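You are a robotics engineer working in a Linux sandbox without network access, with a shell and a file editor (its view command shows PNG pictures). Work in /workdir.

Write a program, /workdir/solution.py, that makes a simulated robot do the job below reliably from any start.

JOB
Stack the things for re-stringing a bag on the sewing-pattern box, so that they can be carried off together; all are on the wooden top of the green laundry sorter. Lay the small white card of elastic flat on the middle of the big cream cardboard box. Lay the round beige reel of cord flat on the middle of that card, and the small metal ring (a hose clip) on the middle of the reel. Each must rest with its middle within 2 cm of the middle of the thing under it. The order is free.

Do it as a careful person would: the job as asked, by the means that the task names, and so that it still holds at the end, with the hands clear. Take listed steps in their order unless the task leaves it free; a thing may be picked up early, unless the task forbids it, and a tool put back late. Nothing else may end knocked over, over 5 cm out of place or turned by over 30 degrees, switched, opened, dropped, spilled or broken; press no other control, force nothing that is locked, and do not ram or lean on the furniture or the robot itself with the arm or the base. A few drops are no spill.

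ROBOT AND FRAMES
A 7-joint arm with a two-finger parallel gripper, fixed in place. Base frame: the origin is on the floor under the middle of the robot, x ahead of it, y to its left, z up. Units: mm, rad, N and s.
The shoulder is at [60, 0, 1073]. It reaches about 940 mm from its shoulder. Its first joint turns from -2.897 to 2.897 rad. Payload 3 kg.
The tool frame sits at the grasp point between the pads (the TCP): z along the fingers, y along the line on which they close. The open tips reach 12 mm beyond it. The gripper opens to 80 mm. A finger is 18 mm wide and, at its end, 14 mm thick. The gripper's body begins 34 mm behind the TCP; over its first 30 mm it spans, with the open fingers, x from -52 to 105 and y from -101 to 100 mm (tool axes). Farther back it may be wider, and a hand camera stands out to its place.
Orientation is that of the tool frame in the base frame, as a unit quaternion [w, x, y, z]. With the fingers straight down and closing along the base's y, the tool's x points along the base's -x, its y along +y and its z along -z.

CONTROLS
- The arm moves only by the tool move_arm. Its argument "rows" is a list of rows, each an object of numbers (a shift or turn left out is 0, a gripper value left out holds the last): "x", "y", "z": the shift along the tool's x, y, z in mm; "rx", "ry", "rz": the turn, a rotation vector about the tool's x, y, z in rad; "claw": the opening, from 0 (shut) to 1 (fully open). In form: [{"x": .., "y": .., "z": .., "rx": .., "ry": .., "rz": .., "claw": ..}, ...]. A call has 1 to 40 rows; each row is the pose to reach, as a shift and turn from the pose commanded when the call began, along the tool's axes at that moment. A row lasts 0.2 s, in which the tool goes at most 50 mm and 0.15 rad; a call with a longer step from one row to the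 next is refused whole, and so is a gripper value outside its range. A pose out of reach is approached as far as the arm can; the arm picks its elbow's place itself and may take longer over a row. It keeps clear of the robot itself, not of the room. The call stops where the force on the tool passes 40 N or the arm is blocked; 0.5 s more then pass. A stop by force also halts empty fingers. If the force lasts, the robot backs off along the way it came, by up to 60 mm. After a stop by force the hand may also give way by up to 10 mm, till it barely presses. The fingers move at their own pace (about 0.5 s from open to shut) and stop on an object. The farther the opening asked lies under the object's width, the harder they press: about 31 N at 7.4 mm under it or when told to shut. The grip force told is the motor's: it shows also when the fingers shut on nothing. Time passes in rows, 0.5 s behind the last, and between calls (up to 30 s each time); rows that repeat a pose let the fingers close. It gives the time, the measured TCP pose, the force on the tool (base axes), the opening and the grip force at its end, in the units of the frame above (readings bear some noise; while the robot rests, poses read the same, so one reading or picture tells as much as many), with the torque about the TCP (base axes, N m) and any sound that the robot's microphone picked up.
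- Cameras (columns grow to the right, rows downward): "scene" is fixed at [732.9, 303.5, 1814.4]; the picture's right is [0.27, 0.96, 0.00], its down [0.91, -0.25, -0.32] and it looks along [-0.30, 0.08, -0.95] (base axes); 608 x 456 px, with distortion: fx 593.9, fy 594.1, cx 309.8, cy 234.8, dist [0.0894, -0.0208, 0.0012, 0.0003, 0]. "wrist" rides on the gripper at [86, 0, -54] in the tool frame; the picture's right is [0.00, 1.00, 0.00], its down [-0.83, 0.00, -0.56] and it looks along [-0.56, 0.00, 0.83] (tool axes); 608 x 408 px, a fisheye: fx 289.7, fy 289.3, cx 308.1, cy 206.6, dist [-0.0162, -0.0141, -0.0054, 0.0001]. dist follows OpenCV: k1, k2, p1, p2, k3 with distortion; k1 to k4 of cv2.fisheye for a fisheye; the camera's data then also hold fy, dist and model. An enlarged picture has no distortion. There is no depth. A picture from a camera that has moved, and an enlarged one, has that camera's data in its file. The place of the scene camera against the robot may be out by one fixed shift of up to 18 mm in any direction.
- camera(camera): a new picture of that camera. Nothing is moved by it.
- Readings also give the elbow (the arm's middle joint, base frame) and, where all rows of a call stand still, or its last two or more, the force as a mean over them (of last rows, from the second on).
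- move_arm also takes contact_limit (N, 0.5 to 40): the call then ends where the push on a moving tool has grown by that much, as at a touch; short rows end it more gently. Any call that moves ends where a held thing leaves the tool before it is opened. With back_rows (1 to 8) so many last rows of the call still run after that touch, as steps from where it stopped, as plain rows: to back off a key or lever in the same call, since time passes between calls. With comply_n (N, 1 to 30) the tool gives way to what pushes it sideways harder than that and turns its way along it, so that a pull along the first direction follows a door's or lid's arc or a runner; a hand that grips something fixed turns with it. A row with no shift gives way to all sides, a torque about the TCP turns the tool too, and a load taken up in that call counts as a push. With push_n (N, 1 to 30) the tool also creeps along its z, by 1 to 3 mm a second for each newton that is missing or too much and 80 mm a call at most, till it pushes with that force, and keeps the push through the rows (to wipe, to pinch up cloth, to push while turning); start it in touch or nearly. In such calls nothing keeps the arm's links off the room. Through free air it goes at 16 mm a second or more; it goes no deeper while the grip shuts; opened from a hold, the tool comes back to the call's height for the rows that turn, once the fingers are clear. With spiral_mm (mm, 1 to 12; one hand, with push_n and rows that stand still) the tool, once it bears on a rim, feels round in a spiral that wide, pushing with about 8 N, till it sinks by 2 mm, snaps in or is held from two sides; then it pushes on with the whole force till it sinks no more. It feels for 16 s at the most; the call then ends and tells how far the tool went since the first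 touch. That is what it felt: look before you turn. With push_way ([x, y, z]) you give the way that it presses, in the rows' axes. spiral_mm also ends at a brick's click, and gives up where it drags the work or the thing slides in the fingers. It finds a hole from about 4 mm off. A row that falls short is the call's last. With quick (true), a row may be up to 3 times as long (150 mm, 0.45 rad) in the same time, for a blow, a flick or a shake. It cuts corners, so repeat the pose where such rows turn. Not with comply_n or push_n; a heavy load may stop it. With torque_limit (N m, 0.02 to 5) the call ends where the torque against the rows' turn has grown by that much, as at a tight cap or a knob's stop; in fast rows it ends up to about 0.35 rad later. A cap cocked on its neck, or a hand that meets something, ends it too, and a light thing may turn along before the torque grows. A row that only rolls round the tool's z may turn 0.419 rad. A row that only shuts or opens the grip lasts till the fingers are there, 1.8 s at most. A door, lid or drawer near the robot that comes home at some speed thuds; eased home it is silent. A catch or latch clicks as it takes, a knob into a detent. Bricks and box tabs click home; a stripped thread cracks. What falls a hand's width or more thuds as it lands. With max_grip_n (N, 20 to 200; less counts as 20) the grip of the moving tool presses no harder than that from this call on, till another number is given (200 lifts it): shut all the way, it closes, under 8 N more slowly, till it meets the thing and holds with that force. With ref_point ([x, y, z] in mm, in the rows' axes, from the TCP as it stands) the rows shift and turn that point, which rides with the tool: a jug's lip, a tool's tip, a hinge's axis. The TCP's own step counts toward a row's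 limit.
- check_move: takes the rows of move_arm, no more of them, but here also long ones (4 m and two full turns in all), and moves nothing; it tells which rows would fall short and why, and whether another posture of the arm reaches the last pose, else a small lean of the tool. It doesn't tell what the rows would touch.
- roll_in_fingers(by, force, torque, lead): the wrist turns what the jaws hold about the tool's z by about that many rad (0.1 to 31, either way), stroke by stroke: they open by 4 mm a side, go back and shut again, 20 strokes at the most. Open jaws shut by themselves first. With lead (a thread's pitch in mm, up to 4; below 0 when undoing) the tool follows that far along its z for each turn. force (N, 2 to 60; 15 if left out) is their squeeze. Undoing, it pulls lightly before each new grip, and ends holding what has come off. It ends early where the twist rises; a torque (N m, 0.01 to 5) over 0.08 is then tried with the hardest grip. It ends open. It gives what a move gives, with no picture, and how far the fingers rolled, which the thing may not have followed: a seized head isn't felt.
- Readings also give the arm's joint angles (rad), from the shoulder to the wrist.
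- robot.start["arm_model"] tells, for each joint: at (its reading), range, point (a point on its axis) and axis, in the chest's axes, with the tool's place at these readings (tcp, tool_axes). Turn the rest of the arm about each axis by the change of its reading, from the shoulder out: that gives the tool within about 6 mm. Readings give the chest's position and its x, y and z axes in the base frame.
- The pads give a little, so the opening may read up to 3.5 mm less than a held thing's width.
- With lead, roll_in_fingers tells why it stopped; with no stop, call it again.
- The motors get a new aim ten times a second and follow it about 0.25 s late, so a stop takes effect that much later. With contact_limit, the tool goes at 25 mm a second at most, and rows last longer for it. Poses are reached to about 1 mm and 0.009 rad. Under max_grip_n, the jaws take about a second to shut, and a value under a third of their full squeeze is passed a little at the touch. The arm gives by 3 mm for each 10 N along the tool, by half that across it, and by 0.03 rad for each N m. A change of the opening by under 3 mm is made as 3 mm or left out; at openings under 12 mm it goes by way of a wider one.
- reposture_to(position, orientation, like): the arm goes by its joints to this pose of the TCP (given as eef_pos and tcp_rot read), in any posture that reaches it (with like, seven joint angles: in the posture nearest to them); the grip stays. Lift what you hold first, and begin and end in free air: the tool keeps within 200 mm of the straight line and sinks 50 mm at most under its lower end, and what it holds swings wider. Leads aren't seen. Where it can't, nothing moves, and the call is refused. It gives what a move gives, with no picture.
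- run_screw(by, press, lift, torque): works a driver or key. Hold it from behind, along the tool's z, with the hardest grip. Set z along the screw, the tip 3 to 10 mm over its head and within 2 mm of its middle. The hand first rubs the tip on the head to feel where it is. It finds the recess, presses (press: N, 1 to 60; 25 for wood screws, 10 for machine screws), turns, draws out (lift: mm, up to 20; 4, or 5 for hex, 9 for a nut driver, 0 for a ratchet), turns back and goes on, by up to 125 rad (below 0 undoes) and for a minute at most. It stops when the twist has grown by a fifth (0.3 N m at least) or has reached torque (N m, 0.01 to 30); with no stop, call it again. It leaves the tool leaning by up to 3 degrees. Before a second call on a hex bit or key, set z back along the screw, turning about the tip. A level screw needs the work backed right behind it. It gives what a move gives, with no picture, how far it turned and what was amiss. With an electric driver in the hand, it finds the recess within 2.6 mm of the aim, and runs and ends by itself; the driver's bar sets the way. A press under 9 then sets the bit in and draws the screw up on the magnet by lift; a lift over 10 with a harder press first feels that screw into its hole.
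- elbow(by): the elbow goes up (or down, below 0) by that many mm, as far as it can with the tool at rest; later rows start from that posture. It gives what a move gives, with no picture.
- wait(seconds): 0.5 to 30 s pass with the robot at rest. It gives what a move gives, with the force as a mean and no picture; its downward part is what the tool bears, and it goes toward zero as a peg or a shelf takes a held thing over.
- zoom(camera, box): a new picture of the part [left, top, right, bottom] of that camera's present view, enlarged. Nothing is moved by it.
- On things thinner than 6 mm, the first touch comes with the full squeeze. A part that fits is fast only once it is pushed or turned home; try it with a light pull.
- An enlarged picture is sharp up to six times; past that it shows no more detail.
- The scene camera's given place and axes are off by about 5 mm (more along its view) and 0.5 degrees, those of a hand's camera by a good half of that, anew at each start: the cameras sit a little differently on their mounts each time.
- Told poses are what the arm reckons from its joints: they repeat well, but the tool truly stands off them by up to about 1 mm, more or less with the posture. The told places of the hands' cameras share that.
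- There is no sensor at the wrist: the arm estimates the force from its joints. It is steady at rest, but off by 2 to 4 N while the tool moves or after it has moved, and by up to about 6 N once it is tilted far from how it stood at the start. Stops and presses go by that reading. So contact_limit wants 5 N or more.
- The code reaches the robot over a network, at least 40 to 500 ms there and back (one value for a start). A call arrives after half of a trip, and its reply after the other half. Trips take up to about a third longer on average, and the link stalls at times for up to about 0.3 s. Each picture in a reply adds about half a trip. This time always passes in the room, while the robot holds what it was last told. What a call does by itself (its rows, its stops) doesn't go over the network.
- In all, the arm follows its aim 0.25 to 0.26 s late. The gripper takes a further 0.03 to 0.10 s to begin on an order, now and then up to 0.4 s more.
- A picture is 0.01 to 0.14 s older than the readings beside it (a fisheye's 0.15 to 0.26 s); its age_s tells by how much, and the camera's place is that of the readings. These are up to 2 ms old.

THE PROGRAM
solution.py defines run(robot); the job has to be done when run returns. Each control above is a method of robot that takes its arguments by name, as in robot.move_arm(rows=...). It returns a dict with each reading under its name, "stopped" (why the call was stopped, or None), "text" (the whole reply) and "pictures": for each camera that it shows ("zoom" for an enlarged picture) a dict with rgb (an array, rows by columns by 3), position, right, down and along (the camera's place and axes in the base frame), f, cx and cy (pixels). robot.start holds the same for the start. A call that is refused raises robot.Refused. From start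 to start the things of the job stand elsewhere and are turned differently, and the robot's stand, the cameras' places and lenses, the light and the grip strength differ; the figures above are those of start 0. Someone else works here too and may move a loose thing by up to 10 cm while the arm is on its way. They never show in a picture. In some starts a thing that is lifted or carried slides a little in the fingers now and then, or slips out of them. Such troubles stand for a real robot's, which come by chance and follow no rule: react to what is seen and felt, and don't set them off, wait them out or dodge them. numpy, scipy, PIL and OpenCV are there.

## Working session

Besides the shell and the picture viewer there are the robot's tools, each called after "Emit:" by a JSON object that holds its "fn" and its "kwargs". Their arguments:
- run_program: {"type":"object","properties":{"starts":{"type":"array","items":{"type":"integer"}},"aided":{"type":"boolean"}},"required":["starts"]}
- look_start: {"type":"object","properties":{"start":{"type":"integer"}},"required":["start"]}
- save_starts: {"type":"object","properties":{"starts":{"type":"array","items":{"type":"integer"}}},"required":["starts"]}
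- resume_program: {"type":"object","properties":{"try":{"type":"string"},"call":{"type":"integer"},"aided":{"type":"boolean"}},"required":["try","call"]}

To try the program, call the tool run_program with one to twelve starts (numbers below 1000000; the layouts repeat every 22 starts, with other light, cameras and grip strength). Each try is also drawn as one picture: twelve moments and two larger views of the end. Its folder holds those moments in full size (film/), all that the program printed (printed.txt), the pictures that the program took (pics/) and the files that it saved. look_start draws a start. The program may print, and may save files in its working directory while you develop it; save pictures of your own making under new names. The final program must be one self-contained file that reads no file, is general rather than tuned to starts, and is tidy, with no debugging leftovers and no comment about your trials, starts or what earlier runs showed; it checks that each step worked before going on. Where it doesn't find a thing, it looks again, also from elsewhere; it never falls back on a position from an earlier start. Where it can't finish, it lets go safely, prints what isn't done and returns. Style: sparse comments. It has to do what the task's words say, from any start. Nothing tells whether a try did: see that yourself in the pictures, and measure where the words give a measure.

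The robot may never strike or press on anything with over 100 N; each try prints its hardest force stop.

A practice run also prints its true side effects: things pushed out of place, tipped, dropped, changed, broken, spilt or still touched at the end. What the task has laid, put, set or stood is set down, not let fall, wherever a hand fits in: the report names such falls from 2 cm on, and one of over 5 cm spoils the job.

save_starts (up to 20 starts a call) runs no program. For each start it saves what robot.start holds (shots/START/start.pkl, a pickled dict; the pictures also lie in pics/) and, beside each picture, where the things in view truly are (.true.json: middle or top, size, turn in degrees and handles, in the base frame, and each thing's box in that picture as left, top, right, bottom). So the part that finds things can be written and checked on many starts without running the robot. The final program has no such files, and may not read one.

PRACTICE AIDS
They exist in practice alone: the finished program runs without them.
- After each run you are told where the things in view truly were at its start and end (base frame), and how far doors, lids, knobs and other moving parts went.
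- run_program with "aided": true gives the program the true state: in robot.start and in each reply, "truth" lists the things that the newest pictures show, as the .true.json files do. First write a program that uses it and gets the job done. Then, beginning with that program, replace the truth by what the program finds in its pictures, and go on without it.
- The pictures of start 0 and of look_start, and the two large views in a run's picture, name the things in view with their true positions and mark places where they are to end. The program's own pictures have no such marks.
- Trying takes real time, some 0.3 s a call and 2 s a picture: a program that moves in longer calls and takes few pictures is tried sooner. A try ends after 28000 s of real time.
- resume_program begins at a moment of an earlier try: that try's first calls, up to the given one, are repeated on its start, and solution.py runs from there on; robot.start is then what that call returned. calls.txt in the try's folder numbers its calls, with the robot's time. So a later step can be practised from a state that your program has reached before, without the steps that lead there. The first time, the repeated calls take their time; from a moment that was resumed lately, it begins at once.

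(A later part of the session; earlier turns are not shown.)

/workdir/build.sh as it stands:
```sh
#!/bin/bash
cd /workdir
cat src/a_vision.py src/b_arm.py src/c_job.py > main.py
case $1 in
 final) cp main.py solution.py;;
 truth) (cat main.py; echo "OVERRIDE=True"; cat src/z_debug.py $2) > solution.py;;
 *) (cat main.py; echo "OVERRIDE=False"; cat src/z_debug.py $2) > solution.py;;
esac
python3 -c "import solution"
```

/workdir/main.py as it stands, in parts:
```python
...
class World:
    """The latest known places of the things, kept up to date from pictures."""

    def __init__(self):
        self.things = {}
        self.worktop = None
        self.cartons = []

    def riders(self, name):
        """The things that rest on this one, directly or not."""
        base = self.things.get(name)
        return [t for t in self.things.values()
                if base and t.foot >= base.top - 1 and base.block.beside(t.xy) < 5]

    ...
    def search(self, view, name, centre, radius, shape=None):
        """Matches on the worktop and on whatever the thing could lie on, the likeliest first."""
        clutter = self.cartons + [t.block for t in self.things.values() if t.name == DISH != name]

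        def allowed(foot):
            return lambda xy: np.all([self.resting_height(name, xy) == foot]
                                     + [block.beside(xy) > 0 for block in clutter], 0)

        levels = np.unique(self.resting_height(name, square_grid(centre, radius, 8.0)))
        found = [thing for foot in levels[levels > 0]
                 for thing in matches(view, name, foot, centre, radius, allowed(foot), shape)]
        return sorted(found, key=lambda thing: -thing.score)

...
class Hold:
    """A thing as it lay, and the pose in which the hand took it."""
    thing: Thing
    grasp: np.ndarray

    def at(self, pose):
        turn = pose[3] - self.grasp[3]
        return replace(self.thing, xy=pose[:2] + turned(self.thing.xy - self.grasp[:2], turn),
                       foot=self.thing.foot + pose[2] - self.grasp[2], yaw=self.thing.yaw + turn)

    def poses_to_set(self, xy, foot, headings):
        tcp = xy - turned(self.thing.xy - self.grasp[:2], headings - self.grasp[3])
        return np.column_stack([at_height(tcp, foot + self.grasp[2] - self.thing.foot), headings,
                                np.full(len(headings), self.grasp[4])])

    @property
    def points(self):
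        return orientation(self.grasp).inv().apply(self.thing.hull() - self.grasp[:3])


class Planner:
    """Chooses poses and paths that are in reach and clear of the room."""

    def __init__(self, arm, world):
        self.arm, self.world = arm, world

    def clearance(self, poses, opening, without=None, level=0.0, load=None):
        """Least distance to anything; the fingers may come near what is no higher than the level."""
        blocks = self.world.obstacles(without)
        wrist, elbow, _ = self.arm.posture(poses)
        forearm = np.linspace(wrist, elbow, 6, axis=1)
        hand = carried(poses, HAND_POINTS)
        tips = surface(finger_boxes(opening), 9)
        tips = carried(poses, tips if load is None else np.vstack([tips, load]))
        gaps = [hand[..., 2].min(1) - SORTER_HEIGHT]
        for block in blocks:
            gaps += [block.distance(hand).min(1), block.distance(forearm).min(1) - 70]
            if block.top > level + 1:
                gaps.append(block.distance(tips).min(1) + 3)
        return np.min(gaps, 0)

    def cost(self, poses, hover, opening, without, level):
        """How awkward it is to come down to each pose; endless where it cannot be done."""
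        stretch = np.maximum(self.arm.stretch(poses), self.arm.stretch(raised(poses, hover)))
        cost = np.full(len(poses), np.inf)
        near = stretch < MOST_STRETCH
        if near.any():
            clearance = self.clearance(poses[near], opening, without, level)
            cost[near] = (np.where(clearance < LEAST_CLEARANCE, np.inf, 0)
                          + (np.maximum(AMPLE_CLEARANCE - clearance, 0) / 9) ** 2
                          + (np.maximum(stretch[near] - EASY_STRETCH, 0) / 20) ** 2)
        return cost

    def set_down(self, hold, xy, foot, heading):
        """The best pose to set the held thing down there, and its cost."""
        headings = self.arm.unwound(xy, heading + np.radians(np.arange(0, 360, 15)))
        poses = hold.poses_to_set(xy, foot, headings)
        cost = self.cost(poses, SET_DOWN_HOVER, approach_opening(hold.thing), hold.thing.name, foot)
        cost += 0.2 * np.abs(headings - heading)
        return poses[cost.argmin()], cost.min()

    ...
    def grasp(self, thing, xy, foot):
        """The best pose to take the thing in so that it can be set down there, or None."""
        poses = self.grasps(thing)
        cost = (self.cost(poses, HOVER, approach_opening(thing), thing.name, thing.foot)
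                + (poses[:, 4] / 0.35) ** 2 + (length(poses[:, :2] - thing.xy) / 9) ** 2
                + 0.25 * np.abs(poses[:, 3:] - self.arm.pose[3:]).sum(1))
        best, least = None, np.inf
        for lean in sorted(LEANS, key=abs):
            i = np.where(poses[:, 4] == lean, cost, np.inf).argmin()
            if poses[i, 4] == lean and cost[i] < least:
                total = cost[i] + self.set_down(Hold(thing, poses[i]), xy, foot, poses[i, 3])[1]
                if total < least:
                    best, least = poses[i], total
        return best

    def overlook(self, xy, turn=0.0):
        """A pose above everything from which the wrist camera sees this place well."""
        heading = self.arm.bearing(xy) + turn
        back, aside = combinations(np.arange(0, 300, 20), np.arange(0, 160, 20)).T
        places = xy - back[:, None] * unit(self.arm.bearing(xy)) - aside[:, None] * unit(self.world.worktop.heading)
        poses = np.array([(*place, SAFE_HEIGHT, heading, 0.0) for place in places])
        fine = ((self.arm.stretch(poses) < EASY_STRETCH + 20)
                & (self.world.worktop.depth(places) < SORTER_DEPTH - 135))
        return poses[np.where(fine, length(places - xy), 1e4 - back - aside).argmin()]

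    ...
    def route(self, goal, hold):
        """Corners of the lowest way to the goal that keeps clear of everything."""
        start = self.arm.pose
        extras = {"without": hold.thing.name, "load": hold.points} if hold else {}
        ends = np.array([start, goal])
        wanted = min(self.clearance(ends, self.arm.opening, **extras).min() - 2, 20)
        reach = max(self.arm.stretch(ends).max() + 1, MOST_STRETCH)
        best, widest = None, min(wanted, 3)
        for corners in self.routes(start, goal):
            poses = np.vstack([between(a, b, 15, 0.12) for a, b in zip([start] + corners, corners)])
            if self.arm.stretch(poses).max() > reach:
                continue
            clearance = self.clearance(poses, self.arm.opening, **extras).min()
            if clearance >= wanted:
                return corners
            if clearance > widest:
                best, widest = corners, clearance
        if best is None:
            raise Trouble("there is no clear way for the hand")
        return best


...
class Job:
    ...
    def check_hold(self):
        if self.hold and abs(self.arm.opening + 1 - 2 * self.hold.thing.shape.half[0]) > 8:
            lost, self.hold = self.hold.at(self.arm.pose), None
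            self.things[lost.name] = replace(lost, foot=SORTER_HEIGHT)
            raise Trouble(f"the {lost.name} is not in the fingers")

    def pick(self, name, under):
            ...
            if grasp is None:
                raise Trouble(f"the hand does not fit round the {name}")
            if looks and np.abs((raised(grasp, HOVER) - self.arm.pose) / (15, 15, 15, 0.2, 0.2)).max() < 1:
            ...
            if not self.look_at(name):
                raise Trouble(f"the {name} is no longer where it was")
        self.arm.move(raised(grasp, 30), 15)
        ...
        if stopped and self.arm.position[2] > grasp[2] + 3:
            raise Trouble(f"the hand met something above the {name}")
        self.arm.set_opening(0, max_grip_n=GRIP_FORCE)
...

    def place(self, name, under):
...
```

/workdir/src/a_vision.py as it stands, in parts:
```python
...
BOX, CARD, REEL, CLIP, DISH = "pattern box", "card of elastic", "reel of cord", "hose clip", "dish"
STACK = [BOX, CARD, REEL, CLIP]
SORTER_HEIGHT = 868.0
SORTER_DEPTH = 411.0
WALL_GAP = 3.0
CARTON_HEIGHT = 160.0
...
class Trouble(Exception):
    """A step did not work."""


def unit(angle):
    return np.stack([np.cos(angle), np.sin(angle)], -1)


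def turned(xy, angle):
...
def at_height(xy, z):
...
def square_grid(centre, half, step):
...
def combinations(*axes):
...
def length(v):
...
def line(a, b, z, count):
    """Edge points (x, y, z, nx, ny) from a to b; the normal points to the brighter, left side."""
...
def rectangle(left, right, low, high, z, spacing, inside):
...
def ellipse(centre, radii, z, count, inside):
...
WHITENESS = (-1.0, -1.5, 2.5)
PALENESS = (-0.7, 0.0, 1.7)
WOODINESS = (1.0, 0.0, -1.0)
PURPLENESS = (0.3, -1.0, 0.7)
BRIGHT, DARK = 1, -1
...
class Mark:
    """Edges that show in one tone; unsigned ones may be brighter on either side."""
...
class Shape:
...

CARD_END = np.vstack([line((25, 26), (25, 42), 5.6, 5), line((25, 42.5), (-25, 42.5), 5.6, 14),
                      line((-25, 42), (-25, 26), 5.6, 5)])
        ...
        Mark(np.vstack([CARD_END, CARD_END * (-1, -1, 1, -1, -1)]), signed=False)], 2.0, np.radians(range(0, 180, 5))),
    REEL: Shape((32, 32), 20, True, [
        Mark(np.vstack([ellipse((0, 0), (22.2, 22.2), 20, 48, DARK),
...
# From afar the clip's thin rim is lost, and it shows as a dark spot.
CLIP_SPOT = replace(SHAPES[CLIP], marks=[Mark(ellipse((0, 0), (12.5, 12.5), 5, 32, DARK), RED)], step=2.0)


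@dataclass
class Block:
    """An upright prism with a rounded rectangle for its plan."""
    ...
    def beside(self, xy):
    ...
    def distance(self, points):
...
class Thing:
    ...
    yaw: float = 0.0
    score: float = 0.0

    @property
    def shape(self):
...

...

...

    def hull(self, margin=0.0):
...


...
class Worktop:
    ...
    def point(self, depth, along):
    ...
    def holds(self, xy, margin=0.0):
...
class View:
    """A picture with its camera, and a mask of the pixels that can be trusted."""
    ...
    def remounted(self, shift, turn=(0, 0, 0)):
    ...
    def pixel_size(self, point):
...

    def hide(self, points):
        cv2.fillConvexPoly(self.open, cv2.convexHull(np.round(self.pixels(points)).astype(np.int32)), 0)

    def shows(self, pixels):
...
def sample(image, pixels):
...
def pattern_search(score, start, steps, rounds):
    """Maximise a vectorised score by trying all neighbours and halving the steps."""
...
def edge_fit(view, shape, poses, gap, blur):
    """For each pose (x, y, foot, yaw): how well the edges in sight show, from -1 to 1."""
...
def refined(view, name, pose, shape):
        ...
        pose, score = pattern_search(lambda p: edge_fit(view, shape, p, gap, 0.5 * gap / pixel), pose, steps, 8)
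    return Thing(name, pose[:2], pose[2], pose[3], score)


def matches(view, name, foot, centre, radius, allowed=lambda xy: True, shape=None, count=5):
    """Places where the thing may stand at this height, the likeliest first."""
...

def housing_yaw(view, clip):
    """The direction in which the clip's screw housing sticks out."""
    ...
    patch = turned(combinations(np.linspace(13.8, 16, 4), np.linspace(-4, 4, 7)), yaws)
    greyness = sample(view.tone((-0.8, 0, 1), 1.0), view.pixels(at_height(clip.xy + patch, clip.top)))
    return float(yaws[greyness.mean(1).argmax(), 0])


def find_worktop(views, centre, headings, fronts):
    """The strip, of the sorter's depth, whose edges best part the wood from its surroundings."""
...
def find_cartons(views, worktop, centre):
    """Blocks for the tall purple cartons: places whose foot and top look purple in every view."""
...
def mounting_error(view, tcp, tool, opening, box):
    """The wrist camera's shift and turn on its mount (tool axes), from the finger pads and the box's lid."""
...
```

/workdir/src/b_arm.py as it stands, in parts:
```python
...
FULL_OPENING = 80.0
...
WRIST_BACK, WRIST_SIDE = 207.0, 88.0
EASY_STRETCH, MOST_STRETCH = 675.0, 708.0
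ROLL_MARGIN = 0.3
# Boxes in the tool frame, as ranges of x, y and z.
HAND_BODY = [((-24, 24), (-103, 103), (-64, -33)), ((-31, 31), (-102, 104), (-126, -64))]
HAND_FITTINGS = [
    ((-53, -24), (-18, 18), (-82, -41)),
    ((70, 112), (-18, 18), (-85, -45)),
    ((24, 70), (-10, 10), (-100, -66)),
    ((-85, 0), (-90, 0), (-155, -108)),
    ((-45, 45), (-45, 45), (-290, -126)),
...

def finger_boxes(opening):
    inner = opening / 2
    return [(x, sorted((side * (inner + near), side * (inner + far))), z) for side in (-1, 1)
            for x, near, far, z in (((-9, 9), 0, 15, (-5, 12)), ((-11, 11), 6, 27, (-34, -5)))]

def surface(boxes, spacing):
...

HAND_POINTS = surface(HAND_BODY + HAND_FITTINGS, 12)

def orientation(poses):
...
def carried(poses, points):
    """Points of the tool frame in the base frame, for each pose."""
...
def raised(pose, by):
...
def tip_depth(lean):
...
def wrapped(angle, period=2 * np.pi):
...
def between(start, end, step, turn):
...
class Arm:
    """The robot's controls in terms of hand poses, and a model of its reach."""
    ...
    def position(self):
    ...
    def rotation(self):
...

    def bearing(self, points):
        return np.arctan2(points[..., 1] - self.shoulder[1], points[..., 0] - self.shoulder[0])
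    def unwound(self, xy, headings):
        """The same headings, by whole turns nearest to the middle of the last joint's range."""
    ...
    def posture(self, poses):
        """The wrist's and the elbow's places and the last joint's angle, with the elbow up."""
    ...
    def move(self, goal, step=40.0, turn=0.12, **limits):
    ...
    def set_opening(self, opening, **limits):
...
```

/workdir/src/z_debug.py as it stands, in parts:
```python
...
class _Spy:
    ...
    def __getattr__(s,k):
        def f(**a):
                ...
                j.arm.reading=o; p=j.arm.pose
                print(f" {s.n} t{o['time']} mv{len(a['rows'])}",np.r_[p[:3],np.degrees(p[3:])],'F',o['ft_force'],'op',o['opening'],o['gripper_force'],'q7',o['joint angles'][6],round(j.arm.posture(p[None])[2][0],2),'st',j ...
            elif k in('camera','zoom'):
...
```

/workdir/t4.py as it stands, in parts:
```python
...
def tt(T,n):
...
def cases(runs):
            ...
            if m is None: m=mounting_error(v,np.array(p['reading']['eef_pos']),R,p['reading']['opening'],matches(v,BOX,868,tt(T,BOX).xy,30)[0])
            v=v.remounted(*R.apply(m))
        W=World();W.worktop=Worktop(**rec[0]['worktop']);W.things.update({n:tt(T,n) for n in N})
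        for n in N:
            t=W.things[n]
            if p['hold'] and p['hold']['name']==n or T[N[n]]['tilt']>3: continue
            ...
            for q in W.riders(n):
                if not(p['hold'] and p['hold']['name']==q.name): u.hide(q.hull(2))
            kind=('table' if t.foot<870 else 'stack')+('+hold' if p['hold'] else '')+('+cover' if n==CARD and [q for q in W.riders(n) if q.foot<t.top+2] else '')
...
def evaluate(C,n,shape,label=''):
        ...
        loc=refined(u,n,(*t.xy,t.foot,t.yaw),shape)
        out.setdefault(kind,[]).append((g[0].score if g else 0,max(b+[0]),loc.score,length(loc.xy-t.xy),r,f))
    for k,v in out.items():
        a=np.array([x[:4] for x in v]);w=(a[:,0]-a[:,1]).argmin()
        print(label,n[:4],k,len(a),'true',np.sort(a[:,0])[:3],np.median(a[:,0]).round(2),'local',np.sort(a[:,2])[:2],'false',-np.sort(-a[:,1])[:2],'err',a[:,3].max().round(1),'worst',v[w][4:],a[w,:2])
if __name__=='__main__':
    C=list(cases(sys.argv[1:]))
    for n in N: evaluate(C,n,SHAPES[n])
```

```bash
cd /workdir; python3 - <<'E'
s=open('src/a_vision.py').read()
a=s.index('CARD_END = ');b=s.index('    REEL: Shape(')
s=s[:a]+'''CARD_END = np.vstack([line((25, 26), (25, 42), 5.6, 5), line((25, 42.5), (-25, 42.5), 5.6, 16),
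                      line((-25, 42), (-25, 26), 5.6, 5)])
CARD_SIDE = line((26.3, -22), (26.3, 22), 5.6, 10)
HALF_TURN = (-1, -1, 1, -1, -1)
SHAPES = {
    BOX: Shape((110, 80), 70, False, [
        Mark(np.vstack([rectangle(-110, 110, -57.6, 80, 70, 10, BRIGHT),
                        rectangle(-72.6, 72.6, 48, 72, 70, 10, DARK),
                        ellipse((0, -35.2), (30.8, 19.2), 70, 32, DARK)]))],
        5.0, np.radians(range(0, 360, 4)), enough=0.76),
    CARD: Shape((26.5, 42.5), 10, False, [
        Mark(np.vstack([CARD_END, CARD_END * HALF_TURN, CARD_SIDE, CARD_SIDE * HALF_TURN]), PALENESS)],
        2.0, np.radians(range(0, 180, 5)), enough=0.76),
'''+s[b:]
s=s.replace('''step=2.0)
''','''step=2.0)
CARD_ON_LID = replace(SHAPES[CARD], enough=0.55, marks=[
    Mark(rectangle(-26, 26, -24.5, 24.5, 7.5, 5, BRIGHT), WHITENESS),
    Mark(np.vstack([CARD_END, CARD_END * HALF_TURN]), signed=False)])
''',1)
s=s.replace("    score: float = 0.0\n","    score: float = 0.0  # by how much it matched better than needed\n")
s=s.replace("pose[3], score)","pose[3], score - shape.enough)")
s=s.replace('''def housing_yaw''','''LID_GRID = square_grid(np.zeros(2), 108, 1.0)[30:-30]


def lid_darkness(view, box):
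    """How much darker than its surroundings each spot of the lid is, and where that shows."""
    pixels = view.pixels(at_height(box.xy + turned(LID_GRID, box.yaw), box.top))
    tone = sample(view.tone(CREAMINESS, 0.75), pixels)
    return ndimage.maximum_filter(tone, 45) - tone, view.shows(pixels) > 0


def lid_print(view, box):
    darkness, shown = lid_darkness(view, box)
    return ndimage.binary_erosion(shown & (darkness > 0.85))


def card_on_lid(view, box, printed):
    """The white card hardly stands out on the lid, so it is also found by the print that it hides."""
    darkness, shown = lid_darkness(view, box)
    keep = printed & shown & (LID_GRID % 2 == 0).all(-1)
    hidden = np.clip((0.75 - darkness[keep]) / 0.15, -1, 1)
    if (hidden > 0).sum() < 12:
        return []
    plate = CARD_END[0, 2]
    spots = box.xy + turned(LID_GRID[keep], box.yaw)
    spots += (view.position[:2] - spots) * plate / (view.position[2] - box.top)
    middle = np.median(spots[hidden > 0], 0)
    near = length(spots - middle) < 90
    spots, hidden = spots[near], hidden[near] / np.maximum(hidden[near], 0).sum()

    def covers(poses):
        inside = np.abs(turned(spots - poses[:, None, :2], poses[:, 3:])) < CARD_ON_LID.half
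        return inside.all(-1) @ hidden

    places = at_height(square_grid(middle, 42, 3.0).reshape(-1, 2), box.top)
    poses = np.vstack([at_height(places, yaw) for yaw in CARD_ON_LID.yaws])
    poses = poses[np.argsort(-np.concatenate([covers(part) for part in np.array_split(poses, 40)]))[:400]]
    blur = 1.0 / view.pixel_size(at_height(middle, box.top))

    def fit(poses):
        return (covers(poses) + edge_fit(view, CARD_ON_LID, poses, 1.8, blur)) / 2

    pose, score = max((pattern_search(fit, pose, (1.5, 1.5, 0, 0.04), 10)
                       for pose in poses[np.argsort(-fit(poses))[:6]]), key=lambda result: result[1])
    return [Thing(CARD, pose[:2], box.top, pose[3], score - CARD_ON_LID.enough)]


def housing_yaw''').replace("WOODINESS = ","CREAMINESS = (-1.0, 2.0, 0.0)\nWOODINESS = ").replace("view.tone((-0.8, 0, 1), 1.0)","view.tone(PALENESS, 1.0)").replace("greyness","paleness")
open('src/a_vision.py','w').write(s)

s=open('src/b_arm.py').read()
s=s.replace("    ((70, 112), (-18, 18), (-85, -45)),\n    ((24, 70), (-10, 10), (-100, -66)),\n","    ((24, 80), (-10, 10), (-98, -66)),\n").replace("(-24, 24), (-103","(-23, 23), (-103")
s=s.replace("]\n\n\ndef finger_boxes","""]
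CAMERA_BODY = ((-12.5, 12.5), (-16, 16), (-24, 0))
CAMERA_PLACE, CAMERA_TILT = (86, 0, -54), Rotation.from_euler("y", -0.595)


def finger_boxes""")
s=s.replace("HAND_POINTS = surface(HAND_BODY + HAND_FITTINGS, 12)","""HAND_POINTS = np.vstack([surface(HAND_BODY + HAND_FITTINGS, 12),
                         CAMERA_TILT.apply(surface([CAMERA_BODY], 12)) + CAMERA_PLACE])""")
s=s.replace('''    def bearing(self''','''    def is_at(self, pose, within, angle):
        miss = np.abs(pose - self.pose)
        return length(miss[:3]) < within and miss[3:].max() < angle

    def bearing(self''').replace("675.0, 708.0","675.0, 712.0")
open('src/b_arm.py','w').write(s)
E
cat > src/c_job.py <<'E'


# ---------------------------------------------------------------- what is known of the room

class World:
    """The latest known places of the things, kept up to date from pictures."""

    def __init__(self):
        self.things = {}
        self.worktop = None
        self.cartons = []
        self.printed = None

    def riders(self, name):
        """The things that rest on this one, directly or not."""
        base = self.things.get(name)
        return [t for t in self.things.values()
                if base and t.foot >= base.top - 1 and base.block.beside(t.xy) < 5]

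    def resting_height(self, name, xy):
        height = np.where(self.worktop.holds(xy, -15), SORTER_HEIGHT, 0.0)
        for lower in STACK[:STACK.index(name)] if name in STACK else []:
            if lower in self.things:
                height = np.maximum(height, self.things[lower].top * (self.things[lower].block.beside(xy) < 0))
        return height

    def search(self, view, name, centre, radius, shape=None):
        """Matches on the worktop and on whatever the thing could lie on, the likeliest first."""
        clutter = [t.block for t in self.things.values() if t.name == DISH != name] + self.cartons

        def allowed(foot):
            return lambda xy: np.all([self.resting_height(name, xy) == foot]
                                     + [block.beside(xy) > 0 for block in clutter], 0)

        found = []
        for foot in np.unique(self.resting_height(name, square_grid(centre, radius, 8.0))):
            if name == CARD and foot > SORTER_HEIGHT:
                found += [] if self.printed is None else card_on_lid(view, self.things[BOX], self.printed)
            elif foot:
                found += matches(view, name, foot, centre, radius, allowed(foot), shape)
        return sorted(found, key=lambda thing: -thing.score)

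    def refind(self, view, name, radius, centre=None):
        """Look for a thing, by default round its last place; note and return it if it shows."""
        old, riders = self.things.get(name), self.riders(name)
        view = view.without([rider.hull(2) for rider in riders])
        found = self.search(view, name, old.xy if centre is None else centre, radius)
        if not found or found[0].score < 0:
            return None
        new = self.things[name] = found[0]
        if name == CLIP:
            new.yaw = housing_yaw(view, new)
        if name == BOX:
            for rider in riders:
                turn = new.yaw - old.yaw
                self.things[rider.name] = replace(rider, xy=new.xy + turned(rider.xy - old.xy, turn),
                                                  yaw=rider.yaw + turn)
        return new

    def obstacles(self, without):
        wall = Block(self.worktop.point(SORTER_DEPTH + WALL_GAP + 500, 0.0), self.worktop.heading, (500, 5000), 5000)
        return [wall] + self.cartons + [t.block for t in self.things.values() if t.name != without]

    def free_spots(self, thing):
        """Places on the worktop with room for the hand all round, the nearest first."""
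        depth, along = combinations(np.arange(70, 260, 30), np.arange(-360, 361, 30)).T
        spots = self.worktop.point(depth, along + self.worktop.along(self.things[BOX].xy))
        room = np.min([block.beside(spots) - (125 if block.top > SORTER_HEIGHT + 35 else 80)
                       for block in self.obstacles(thing.name)], 0)
        limits = [self.worktop.along(block.xy) for block in self.obstacles(None)[1:]]
        spots = spots[(room > 0) & (self.worktop.along(spots) > min(limits)) & (self.worktop.along(spots) < max(limits))]
        return spots[np.argsort(length(spots - thing.xy))]


# ---------------------------------------------------------------- planning

TIP_GAP = 1.5
HOVER = 75.0
SET_DOWN_HOVER = 35.0
LEAST_CLEARANCE, AMPLE_CLEARANCE = 6.0, 26.0
LEANS = np.radians(np.arange(-45, 31, 5))
SAFE_HEIGHT = SORTER_HEIGHT + CARTON_HEIGHT + 45


def approach_opening(thing):
    return min(FULL_OPENING, 2 * thing.shape.half[0] + 22)


def pinches_elastic(thing, headings):
    """Whether the fingers would stand on the card's ends and close lengthwise, on the elastic alone."""
    return (thing.name == CARD) & (np.abs(wrapped(headings - thing.yaw, np.pi)) < np.pi / 4)


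@dataclass
class Hold:
    """A thing as it lay, and the pose in which the hand took it."""
    thing: Thing
    grasp: np.ndarray

    @property
    def ahead(self):
        """From the TCP to the thing's middle; sideways the fingers centre it."""
        return (self.thing.xy - self.grasp[:2]) @ unit(self.grasp[3])

    def at(self, pose):
        return replace(self.thing, xy=pose[:2] + self.ahead * unit(pose[3]),
                       foot=self.thing.foot + pose[2] - self.grasp[2], yaw=self.thing.yaw + pose[3] - self.grasp[3])

    def poses_to_set(self, xy, foot, headings):
        tcp = at_height(xy - self.ahead * unit(headings), foot + self.grasp[2] - self.thing.foot)
        return np.column_stack([tcp, headings, np.full(len(headings), self.grasp[4])])

    @property
    def points(self):
        return orientation(self.grasp).inv().apply(self.at(self.grasp).hull() - self.grasp[:3])


class Planner:
    """Chooses poses and paths that are in reach and clear of the room."""

    def __init__(self, arm, world):
        self.arm, self.world = arm, world

    def clearance(self, poses, opening, without=None, level=0.0, load=None):
        """Least distance to anything; the fingers may come near what is no higher than the level."""
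        wrist, elbow, _ = self.arm.posture(poses)
        forearm = np.linspace(wrist, elbow, 6, axis=1)
        hand = carried(poses, HAND_POINTS)
        tips = surface(finger_boxes(opening), 9)
        tips = carried(poses, tips if load is None else np.vstack([tips, load]))
        gaps = [2 * (hand[..., 2].min(1) - SORTER_HEIGHT) - LEAST_CLEARANCE]
        for block in self.world.obstacles(without):
            gaps.append(block.distance(forearm).min(1) - 70)
            if block.beside(poses[:, :2]).min() < 300:
                gaps.append(block.distance(hand).min(1))
                if block.top > level + 1:
                    gaps.append(block.distance(tips).min(1) + 3)
        return np.min(gaps, 0)

    def room(self, poses, hold):
        extras = {"without": hold.thing.name, "load": hold.points} if hold else {}
        return self.clearance(np.atleast_2d(poses), self.arm.opening, **extras).min()

    def cost(self, poses, hover, thing, level):
        """How awkward it is to come down to each pose; endless where it cannot be done."""
        stretch = np.maximum(self.arm.stretch(poses), self.arm.stretch(raised(poses, hover)))
        cost = np.full(len(poses), np.inf)
        near = stretch < MOST_STRETCH
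        if near.any():
            clearance = self.clearance(poses[near], approach_opening(thing), thing.name, level)
            cost[near] = (np.where(clearance < LEAST_CLEARANCE, np.inf, 0)
                          + (np.maximum(AMPLE_CLEARANCE - clearance, 0) / 8) ** 2
                          + (np.maximum(stretch[near] - EASY_STRETCH, 0) / 20) ** 2)
        return cost

    def headings(self, xy):
        return self.arm.unwound(xy, self.world.worktop.heading + np.radians(np.arange(0, 360, 10)))

    def set_down(self, hold, xy, foot, heading):
        """The best pose to set the held thing down there, and its cost."""
        poses = hold.poses_to_set(xy, foot, np.r_[heading, self.headings(xy)])
        cost = self.cost(poses, SET_DOWN_HOVER, hold.thing, foot) + 0.3 * np.abs(poses[:, 3] - heading)
        return poses[cost.argmin()], cost.min()

    def grasps(self, thing):
        """Poses in which the fingers would close on the thing, and how little each is liked."""
        headings, ahead, aside = self.headings(thing.xy), [0], [0]
        if thing.name == CARD:
            headings = self.arm.unwound(thing.xy, thing.yaw + np.arange(4) * np.pi / 2)
            ahead, aside = [0, -12, 12], [0, -6, 6]
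        if thing.name == CLIP:  # keep the pads off the screw housing
            headings = headings[np.abs(wrapped(headings - thing.yaw, np.pi)) < np.radians(36)]
        heading, lean, ahead, aside = combinations(headings, LEANS, ahead, aside).T
        pinch = pinches_elastic(thing, heading)
        xy = thing.xy + turned(np.column_stack([ahead, aside]), heading)
        z = thing.foot + np.where(pinch, CARD_END[0, 2], TIP_GAP) + tip_depth(lean)
        dislike = (lean / 0.35) ** 2 + (ahead / 12) ** 2 + (aside / 6) ** 2 + pinch * (3 + (lean / 0.2) ** 2)
        return np.column_stack([xy, z, heading, lean]), dislike

    def grasp(self, thing, xy, foot):
        """The best pose to take the thing in so that it can be set down there, or None."""
        poses, cost = self.grasps(thing)
        cost += self.cost(poses, HOVER, thing, thing.foot) + 0.3 * np.abs(poses[:, 3] - self.arm.pose[3])
        if self.arm.position[2] < thing.foot + HOVER + 40:  # hovering already: keep this way of holding
            cost += 1.5 * (np.abs(poses[:, 3:] - self.arm.pose[3:]) > (0.09, 0.04)).any(1)
        best, least = None, np.inf
        for lean in sorted(LEANS, key=abs):
            i = np.where(poses[:, 4] == lean, cost, np.inf).argmin()
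            if poses[i, 4] == lean and cost[i] < least:
                total = cost[i] + self.set_down(Hold(thing, poses[i]), xy, foot, poses[i, 3])[1]
                if total < least:
                    best, least = poses[i], total
        return best

    def overlook(self, xy, turn=0.0):
        """A pose above everything from which the wrist camera sees this place well."""
        bearing, worktop = self.arm.bearing(xy), self.world.worktop
        back, aside = combinations(np.arange(0, 400, 20), np.arange(0, 160, 20)).T
        places = xy - back[:, None] * unit(bearing) - aside[:, None] * unit(worktop.heading)
        poses = np.array([(*place, SAFE_HEIGHT, bearing + turn, 0.0) for place in places])
        fine = (self.arm.stretch(poses) < EASY_STRETCH + 20) & (worktop.depth(places) < SORTER_DEPTH - 145)
        return poses[np.where(fine, length(places - xy), 1e4 - back - aside).argmin()]

    def routes(self, start, goal):
        yield [goal]
        worktop, lowest = self.world.worktop, max(start[2], goal[2])
        for z in np.arange(lowest, max(SAFE_HEIGHT + 25, lowest + 1), 25):
            for pull in (0, 50, 100, 160):
                corners = []
                for pose in (start, goal):
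                    back = np.clip(worktop.depth(pose[:2]) - 110, 0, pull)
                    corners.append(np.array([*(pose[:2] - back * unit(worktop.heading)), z, *pose[3:]]))
                first, last = corners
                yield [first, last, goal]
                yield [first, np.r_[first[:3], last[3:]], last, goal]
                yield [raised(start, z - start[2]), np.r_[last[:3], first[3:]], last, goal]

    def route(self, goal, hold):
        """Corners of the lowest way to the goal that keeps clear of everything."""
        start = self.arm.pose
        ends = np.array([start, goal])
        wanted = min(self.room(ends, hold) - 2, 20)
        reach = max(self.arm.stretch(ends).max() + 1, MOST_STRETCH)
        best, widest = None, min(wanted, 3)
        for corners in self.routes(start, goal):
            poses = np.vstack([between(a, b, 15, 0.12) for a, b in zip([start] + corners, corners)])
            if self.arm.stretch(poses).max() > reach:
                continue
            room = self.room(poses, hold)
            if room >= wanted:
                return corners
            if room > widest:
                best, widest = corners, room
        if best is None:
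            raise Trouble("there is no clear way for the hand")
        return best


# ---------------------------------------------------------------- the job

NEARBY = 130.0  # how far round its last place a thing is first looked for
WELL_CENTRED, CENTRED = 9.0, 16.0
GRIP_FORCE = {CARD: 20.0, REEL: 30.0, CLIP: 25.0}
TOUCH_FORCE, BUMP_FORCE = 6.0, 10.0
MOST_STEPS = 24


class Job:
    def __init__(self, robot):
        self.robot = robot
        self.arm = Arm(robot)
        self.world = World()
        self.planner = Planner(self.arm, self.world)
        self.things = self.world.things
        self.mount = np.zeros((2, 3))
        self.overviews = []
        self.hold = None
        self.laid = set()

    # Looking

    def picture(self, camera):
        return self.robot.camera(camera=camera)["pictures"][camera]

    def enlarged(self, camera, view, thing, radius):
        middle = at_height(thing.xy, thing.top)
        size = np.array(view.open.shape[::-1])
        half = np.clip(radius / view.pixel_size(middle), size[0] / 12, size[1] / 3)
        centre = np.clip(view.pixels(middle), half, size - half)
        box = [int(v) for v in (*(centre - half), *(centre + half))]
        return self.robot.zoom(camera=camera, box=box)["pictures"]["zoom"]

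    def wrist_view(self, picture=None):
        tool = self.arm.rotation
        hulls = [tool.apply(surface([[(a - 3, b + 3) for a, b in box]], 20)) + self.arm.position
                 for box in finger_boxes(self.arm.opening) + HAND_BODY]
        if self.hold:
            hulls.append(self.hold.at(self.arm.pose).hull(4))
        return View(picture or self.picture("wrist")).remounted(*tool.apply(self.mount)).without(hulls)

    def look_for(self, name, view, centre=None, radius=NEARBY):
        """Find a thing in a wrist picture; the small clip is confirmed in enlargements."""
        if name != CLIP:
            return self.world.refind(view, name, radius, centre)
        known = [self.things[CLIP]] if centre is None else []
        centre = known[0].xy if known else centre
        for spot in known + self.world.search(view, CLIP, centre, radius, CLIP_SPOT)[:3]:
            if self.world.refind(self.wrist_view(self.enlarged("wrist", view, spot, 55)), CLIP, 35, spot.xy):
                return self.things[CLIP]
        return self.world.refind(view, CLIP, min(radius, NEARBY), centre)

    def look_in_scene(self, name, view):
        """Find a thing roughly, anywhere in a scene picture."""
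        centre = self.things[BOX].xy
        if name != CLIP:
            return self.world.refind(view, name, 700, centre)
        for spot in self.world.search(view, CLIP, centre, 700, CLIP_SPOT)[:5]:
            close = View(self.enlarged("scene", view, spot, 50))
            if self.world.refind(close.remounted(view.position - close.position), CLIP, 20, spot.xy):
                return self.things[CLIP]
        return None

    def stand_back(self, side):
        """Take the arm out of the scene camera's view of the worktop."""
        bearing = self.world.worktop.heading + 0.6 * side
        self.travel(np.array([*(self.arm.shoulder[:2] + 340 * unit(bearing)), SAFE_HEIGHT + 30, bearing, 0.0]))

    def look_over(self, xy, turn=0.0):
        """Take a picture from above this place, and bring its surroundings up to date."""
        self.travel(self.planner.overlook(xy, turn))
        view = self.wrist_view()
        self.refresh(view, (BOX, CARD, REEL, DISH), 300)
        self.note_room(view)
        return view

    def refresh(self, view, names, within):
        for name in names:
            held = self.hold and self.hold.thing.name == name
            if name in self.things and not held and length(self.things[name].xy - self.arm.position[:2]) < within:
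                self.look_for(name, view)

    def note_room(self, view):
        self.overviews.append(view.without([thing.hull(5) for thing in self.things.values()]))
        worktop = self.world.worktop
        centre = worktop.point(SORTER_DEPTH / 2, worktop.along(self.arm.position[:2]))
        self.world.worktop = find_worktop(self.overviews[:12], centre,
                                          worktop.heading + np.radians(np.arange(-1.2, 1.3, 0.2)),
                                          np.arange(-30, 30) - SORTER_DEPTH / 2) or worktop
        self.world.cartons = find_cartons(self.overviews[-6:], self.world.worktop, centre)

    def survey(self):
        """Rough places of everything from the scene camera."""
        if self.arm.position[2] < SAFE_HEIGHT:
            self.arm.move(raised(self.arm.pose, SAFE_HEIGHT - self.arm.position[2]))
        view = View(self.robot.start["pictures"]["scene"])
        for turn in (0.0, 0.7, -1.4, None):
            aim = view.position + view.axes[2] * (SORTER_HEIGHT - view.position[2]) / view.axes[2, 2]
            found = matches(view, BOX, SORTER_HEIGHT, aim[:2], 650)
            if found and found[0].score > 0:
                break
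            if turn is None:
                raise Trouble(f"the {BOX} is nowhere to be seen")
            bearing = self.arm.bearing(self.arm.position) + turn
            self.arm.move(np.array([*(self.arm.shoulder[:2] + 340 * unit(bearing)), SAFE_HEIGHT + 30, bearing, 0.0]))
            view = View(self.picture("scene"))
        box = self.things[BOX] = found[0]
        headings = self.arm.bearing(box.xy) + np.radians(np.arange(-80, 80, 0.5))
        self.world.worktop = find_worktop([view], box.xy, headings, np.arange(-SORTER_DEPTH, 0))
        self.world.cartons = find_cartons([view], self.world.worktop, box.xy)
        for name in (DISH, CARD, REEL, CLIP):
            self.look_in_scene(name, view)

    def calibrate(self):
        """Above the bare lid: find how the wrist camera sits, and note the lid's print."""
        for turn in (0.0, 0.5, -0.5, 1.0):
            self.travel(self.planner.overlook(self.things[BOX].xy, turn))
            view = self.wrist_view()
            found = matches(view, BOX, SORTER_HEIGHT, self.things[BOX].xy, NEARBY)
            mount = mounting_error(view, self.arm.position, self.arm.rotation, self.arm.opening,
                                   found[0]) if found else None
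            if mount is None:
                continue
            view = view.remounted(*self.arm.rotation.apply(mount))
            box = self.look_for(BOX, view)
            if box and self.arm.is_at(self.planner.overlook(box.xy, turn), 60, np.pi):
                self.mount, self.world.printed = mount, lid_print(view, box)
                self.overviews.append(view.without([box.hull(5)]))
                self.look_over(self.world.worktop.point(30.0, self.world.worktop.along(box.xy)))
                return
        raise Trouble(f"the wrist camera does not show the {BOX}")

    def locate(self, name):
        """Get a near sight of a thing: where it was, where the scene camera shows it, or anywhere."""
        for turn in (0.0, 0.9):
            if name in self.things and self.look_for(name, self.look_over(self.things[name].xy, turn)):
                return
        self.things.pop(name, None)
        for side in (-1, 1):
            self.stand_back(side)
            view, box = View(self.picture("scene")), self.things[BOX]
            seen = matches(view, BOX, box.foot, box.xy, 40)
            if seen and seen[0].score > 0:
                view = view.remounted(at_height(box.xy - seen[0].xy, 0.0))
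            if self.look_in_scene(name, view) and self.look_for(name, self.look_over(self.things[name].xy)):
                return
            self.things.pop(name, None)
        worktop = self.world.worktop
        for along, depth in combinations(np.arange(-450, 451, 180), (100, 280)):
            spot = worktop.point(depth, along + worktop.along(self.arm.shoulder[:2]))
            if self.look_for(name, self.look_over(spot), spot, 170):
                return
        raise Lost(f"the {name} is nowhere to be seen")

    # Moving

    def travel(self, goal):
        for corner in self.planner.route(goal, self.hold):
            if self.arm.is_at(corner, 2.5, 0.02):
                continue
            step = np.clip(self.planner.room(corner, self.hold), 10, 30 if self.hold else 40)
            stopped = self.arm.move(corner, step)
            self.check_hold()
            if stopped or not self.arm.is_at(corner, 15, 0.1):
                raise Trouble(f"the arm did not get where it was sent ({stopped})")

    def lower_to(self, pose, step, force):
        """Go down to the pose; True if a touch, felt twice at the same height, ended it."""
        for _ in range(6):
            before = self.arm.position[2]
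            stopped = self.arm.move(pose, step, contact_limit=force)
            self.check_hold()
            if not stopped:
                return False
            if before - self.arm.position[2] < 2 or self.arm.position[2] - pose[2] < 7:
                break
        return True

    def rise(self, by):
        self.arm.move(raised(self.arm.pose, by), 12)
        self.check_hold()

    def check_hold(self):
        if self.hold and abs(self.arm.opening + 1 - 2 * self.hold.thing.shape.half[0]) > 8:
            lost, self.hold = self.hold.at(self.arm.pose), None
            self.things[lost.name] = replace(lost, foot=max(self.world.resting_height(lost.name, lost.xy), SORTER_HEIGHT))
            raise Trouble(f"the {lost.name} is not in the fingers")

    # Handling

    def pick(self, name, xy, foot):
        """Take a thing in a way that lets the hand set it down at that place."""
        self.laid.discard(name)
        self.arm.set_opening(approach_opening(self.things[name]))
        for looks in range(6):
            thing = self.things[name]
            grasp = self.planner.grasp(thing, xy, foot)
            if grasp is None:
                raise Trouble(f"the hand does not fit round the {name}")
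            if looks and self.arm.is_at(raised(grasp, HOVER), 15, 0.2):
                break
            self.travel(raised(grasp, HOVER))
            view = self.wrist_view()
            self.refresh(view, [BOX], 260)
            if not self.look_for(name, view):
                raise Trouble(f"the {name} is no longer where it was")
        else:
            raise Trouble(f"the {name} does not keep still")
        self.travel(raised(grasp, HOVER))
        if self.lower_to(raised(grasp, thing.shape.height + 6), 5, BUMP_FORCE):
            raise Trouble(f"the hand met something above the {name}")
        now = self.world.refind(self.wrist_view(), name, NEARBY)
        if now and length(now.xy - thing.xy) > 6:
            raise Trouble(f"the {name} has been moved")
        self.things[name] = thing
        if pinches_elastic(thing, grasp[3]):
            self.lower_to(raised(grasp, -4), 1.5, TOUCH_FORCE)
        else:
            self.lower_to(grasp, 3, TOUCH_FORCE)
        if self.arm.position[2] > grasp[2] + 2.5:
            raise Trouble(f"the fingers came down on something at the {name}")
        self.arm.set_opening(0, max_grip_n=GRIP_FORCE[name])
        self.hold = Hold(thing, self.arm.pose)
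        self.check_hold()
        self.rise(25)

    def set_down(self, pose):
        """Lower the held thing until it bears on something, then let go."""
        self.travel(raised(pose, 16))
        if not self.lower_to(raised(pose, -5), 1.5, TOUCH_FORCE) and self.arm.position[2] < pose[2] - 3.5:
            raise Trouble(f"nothing bears the {self.hold.thing.name}")
        self.release(self.hold.at(pose).foot)

    def release(self, foot):
        thing, self.hold = replace(self.hold.at(self.arm.pose), foot=foot), None
        self.things[thing.name] = thing
        self.arm.set_opening(approach_opening(thing))
        self.rise(SET_DOWN_HOVER)

    def lay_on(self, under):
        name = self.hold.thing.name
        for looks in range(6):
            target = self.things[under]
            pose, cost = self.planner.set_down(self.hold, target.xy, target.top, self.arm.pose[3])
            if not np.isfinite(cost):
                raise Trouble(f"the {name} cannot be brought to the {under} in this grip")
            if looks and self.arm.is_at(raised(pose, SET_DOWN_HOVER), 12, 0.2):
                self.set_down(pose)
                self.laid.add(name)
                return
            self.travel(raised(pose, SET_DOWN_HOVER))
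            if not self.sees_base(under, self.wrist_view()):
                if not self.sees_base(under, self.look_over(self.things[BOX].xy)):
                    raise Trouble(f"the {under} is no longer where it was")
        raise Trouble(f"the {under} does not keep still")

    def sees_base(self, name, view):
        if not self.look_for(BOX, view):
            return False
        return name == BOX or (self.look_for(name, view) and self.is_centred(name, CENTRED))

    def put_aside(self, spots):
        for xy in spots:
            pose, cost = self.planner.set_down(self.hold, xy, SORTER_HEIGHT, self.arm.pose[3])
            if np.isfinite(cost):
                self.travel(raised(pose, 25))
                self.set_down(pose)
                return
        raise Trouble(f"there is no room to put the {self.hold.thing.name} down")

    def move_aside(self, name):
        for xy in self.world.free_spots(self.things[name])[:12:3]:
            if self.planner.grasp(self.things[name], xy, SORTER_HEIGHT) is not None:
                self.pick(name, xy, SORTER_HEIGHT)
                self.put_aside([xy])
                return
        raise Trouble(f"the hand does not fit round the {name}")

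    def let_go(self):
        """Get the hand empty and clear without dropping anything."""
        if self.hold:
            try:
                self.rise(20)
                self.put_aside(self.world.free_spots(self.hold.thing))
            except Trouble as trouble:
                print(f"{trouble}.")
        if self.hold:
            pose = self.arm.pose
            self.arm.move(raised(pose, SORTER_HEIGHT - self.hold.at(pose).foot - 3), 3, contact_limit=BUMP_FORCE)
            self.release(self.hold.at(self.arm.pose).foot)
        if self.arm.opening > 5 and self.arm.reading["gripper_force"] > 5:
            self.arm.set_opening(self.arm.opening + 12)
        self.rise(np.clip(SAFE_HEIGHT - self.arm.position[2], 0, 40))

    # Stacking

    def is_centred(self, name, within):
        thing, under = self.things.get(name), self.things.get(STACK[STACK.index(name) - 1])
        return bool(thing and under) and abs(thing.foot - under.top) < 2 and length(thing.xy - under.xy) < within

    def unfinished(self):
        """Look at the stack; the things that do not yet lie well in it, the lowest first."""
        for turn in (0.0, 0.8, -0.8):
            self.travel(self.planner.overlook(self.things[BOX].xy, turn))
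            view = self.wrist_view()
            unseen = [name for name in STACK
                      if (name == BOX or name in self.laid) and not self.look_for(name, view)]
            if not unseen:
                break
        self.note_room(view)
        for level, name in enumerate(STACK[1:], 1):
            covered = bool(self.world.riders(name))
            if (name not in self.laid or (name in unseen and not covered)
                    or not self.is_centred(name, CENTRED if covered else WELL_CENTRED)):
                self.laid -= set(STACK[level:])
                return STACK[level:]
        return []

    def advance(self, name):
        """Lay this thing on the stack, or first clear away what hinders that."""
        level = STACK.index(name)
        in_the_way = [t for t in self.world.riders(name) + self.world.riders(BOX) if t.name in STACK[level + 1:]]
        if in_the_way:
            name = max(in_the_way, key=lambda t: t.foot).name
        self.locate(name)
        thing, under = self.things[name], self.things[STACK[level - 1]]
        if any(carton.beside(thing.xy) < 150 for carton in self.world.cartons):
            self.look_over(thing.xy - 110 * unit(self.world.worktop.heading))
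        if in_the_way or self.planner.grasp(self.things[name], under.xy, under.top) is None:
            self.move_aside(name)
        else:
            self.pick(name, under.xy, under.top)
            self.lay_on(under.name)

    def stack(self):
        self.survey()
        self.calibrate()
        to_do = STACK[1:]
        for _ in range(MOST_STEPS):
            try:
                if self.laid:
                    to_do = self.unfinished()
                if not to_do:
                    return
                self.advance(to_do[0])
            except Lost:
                raise
            except Trouble as trouble:
                print(f"Trying again: {trouble}.")
                self.let_go()
        raise Trouble("too many tries")


def run(robot):
    job = Job(robot)
    try:
        job.stack()
        print("Done: the card, the reel and the hose clip are stacked on the box.")
    except (Trouble, robot.Refused) as trouble:
        print(f"Not done ({trouble}). Not stacked: {', '.join(n for n in STACK[1:] if n not in job.laid)}.")
        job.let_go()
E
python3 - <<'E'
s=open('/workdir/src/a_vision.py').read()
s=s.replace('''    def hide(self, points):
        cv2.fillConvexPoly(self.open, cv2.convexHull(np.round(self.pixels(points)).astype(np.int32)), 0)
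''','''    def without(self, bodies):
        """The same view with these convex bodies, each a set of points, masked out."""
        view = copy.copy(self)
        view.open = self.open.copy()
        for points in bodies:
            if ((points - self.position) @ self.axes[2]).max() > 0:
                cv2.fillConvexPoly(view.open, cv2.convexHull(np.round(self.pixels(points)).astype(np.int32)), 0)
        return view
''').replace('''did not work."""
''','''did not work."""


class Lost(Trouble):
    """A thing cannot be found from anywhere."""
''')
open('/workdir/src/a_vision.py','w').write(s)
s=open('/workdir/t4.py').read()
s=s.replace("u.hide(q.hull(2))","u=u.without([q.hull(2)])").replace("            v=v.remounted(*R.apply(m))\n","            v=v.remounted(*R.apply(m))\n            if pr is None: pr=lid_print(v,matches(v,BOX,868,tt(T,BOX).xy,30)[0])\n").replace("m=None\n","m=pr=None\n")
s=s.replace("        for n in N:\n            t=W","        W.printed=pr;b=matches(v,BOX,868,tt(T,BOX).xy,10)\n        if b and b[0].score>0: W.things[BOX]=b[0]\n        for n in N:\n            t=W").replace("g[0].score if g else 0,max(b+[0])","g[0].score if g else -1,max(b+[-1])").replace("length(loc.xy-t.xy),r,f","length((g[0] if g and u.position[2]<1500 else t).xy-t.xy),r,f").replace("'local',np.sort(a[:,2])[:2],","")
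open('/workdir/t4.py','w').write(s)
E
./build.sh dev; sed -i 's/for n in N: evaluate(C,n,SHAPES\[n\])/for n in (N if not os.environ.get("ONLY") else [CARD]): evaluate(C,n,SHAPES[n])/' t4.py; time ONLY=1 python3 t4.py 005_start1 005_start4 005_start9
```

```text
 card table 12 true [0.19 0.2  0.21] 0.21 false [-0.01 -0.15] err 2.6 worst ('005_start9', '008_wrist') [ 0.22 -0.01]
 card stack 2 true [-1. -1.] -1.0 false [0.07 0.01] err 0.0 worst ('005_start9', '031_wrist') [-1.    0.07]
 card stack+hold 2 true [-1. -1.] -1.0 false [0.02 0.02] err 0.0 worst ('005_start4', '053_wrist') [-1.    0.02]
 card stack+cover 4 true [-1. -1. -1.] -1.0 false [-0.04 -0.06] err 0.0 worst ('005_start4', '080_wrist') [-1.   -0.04]
 card stack+hold+cover 2 true [-1. -1.] -1.0 false [-0.18 -0.22] err 0.0 worst ('005_start4', '074_wrist') [-1.   -0.18]
real	0m28.727s
user	0m41.566s
sys	0m2.538s
```

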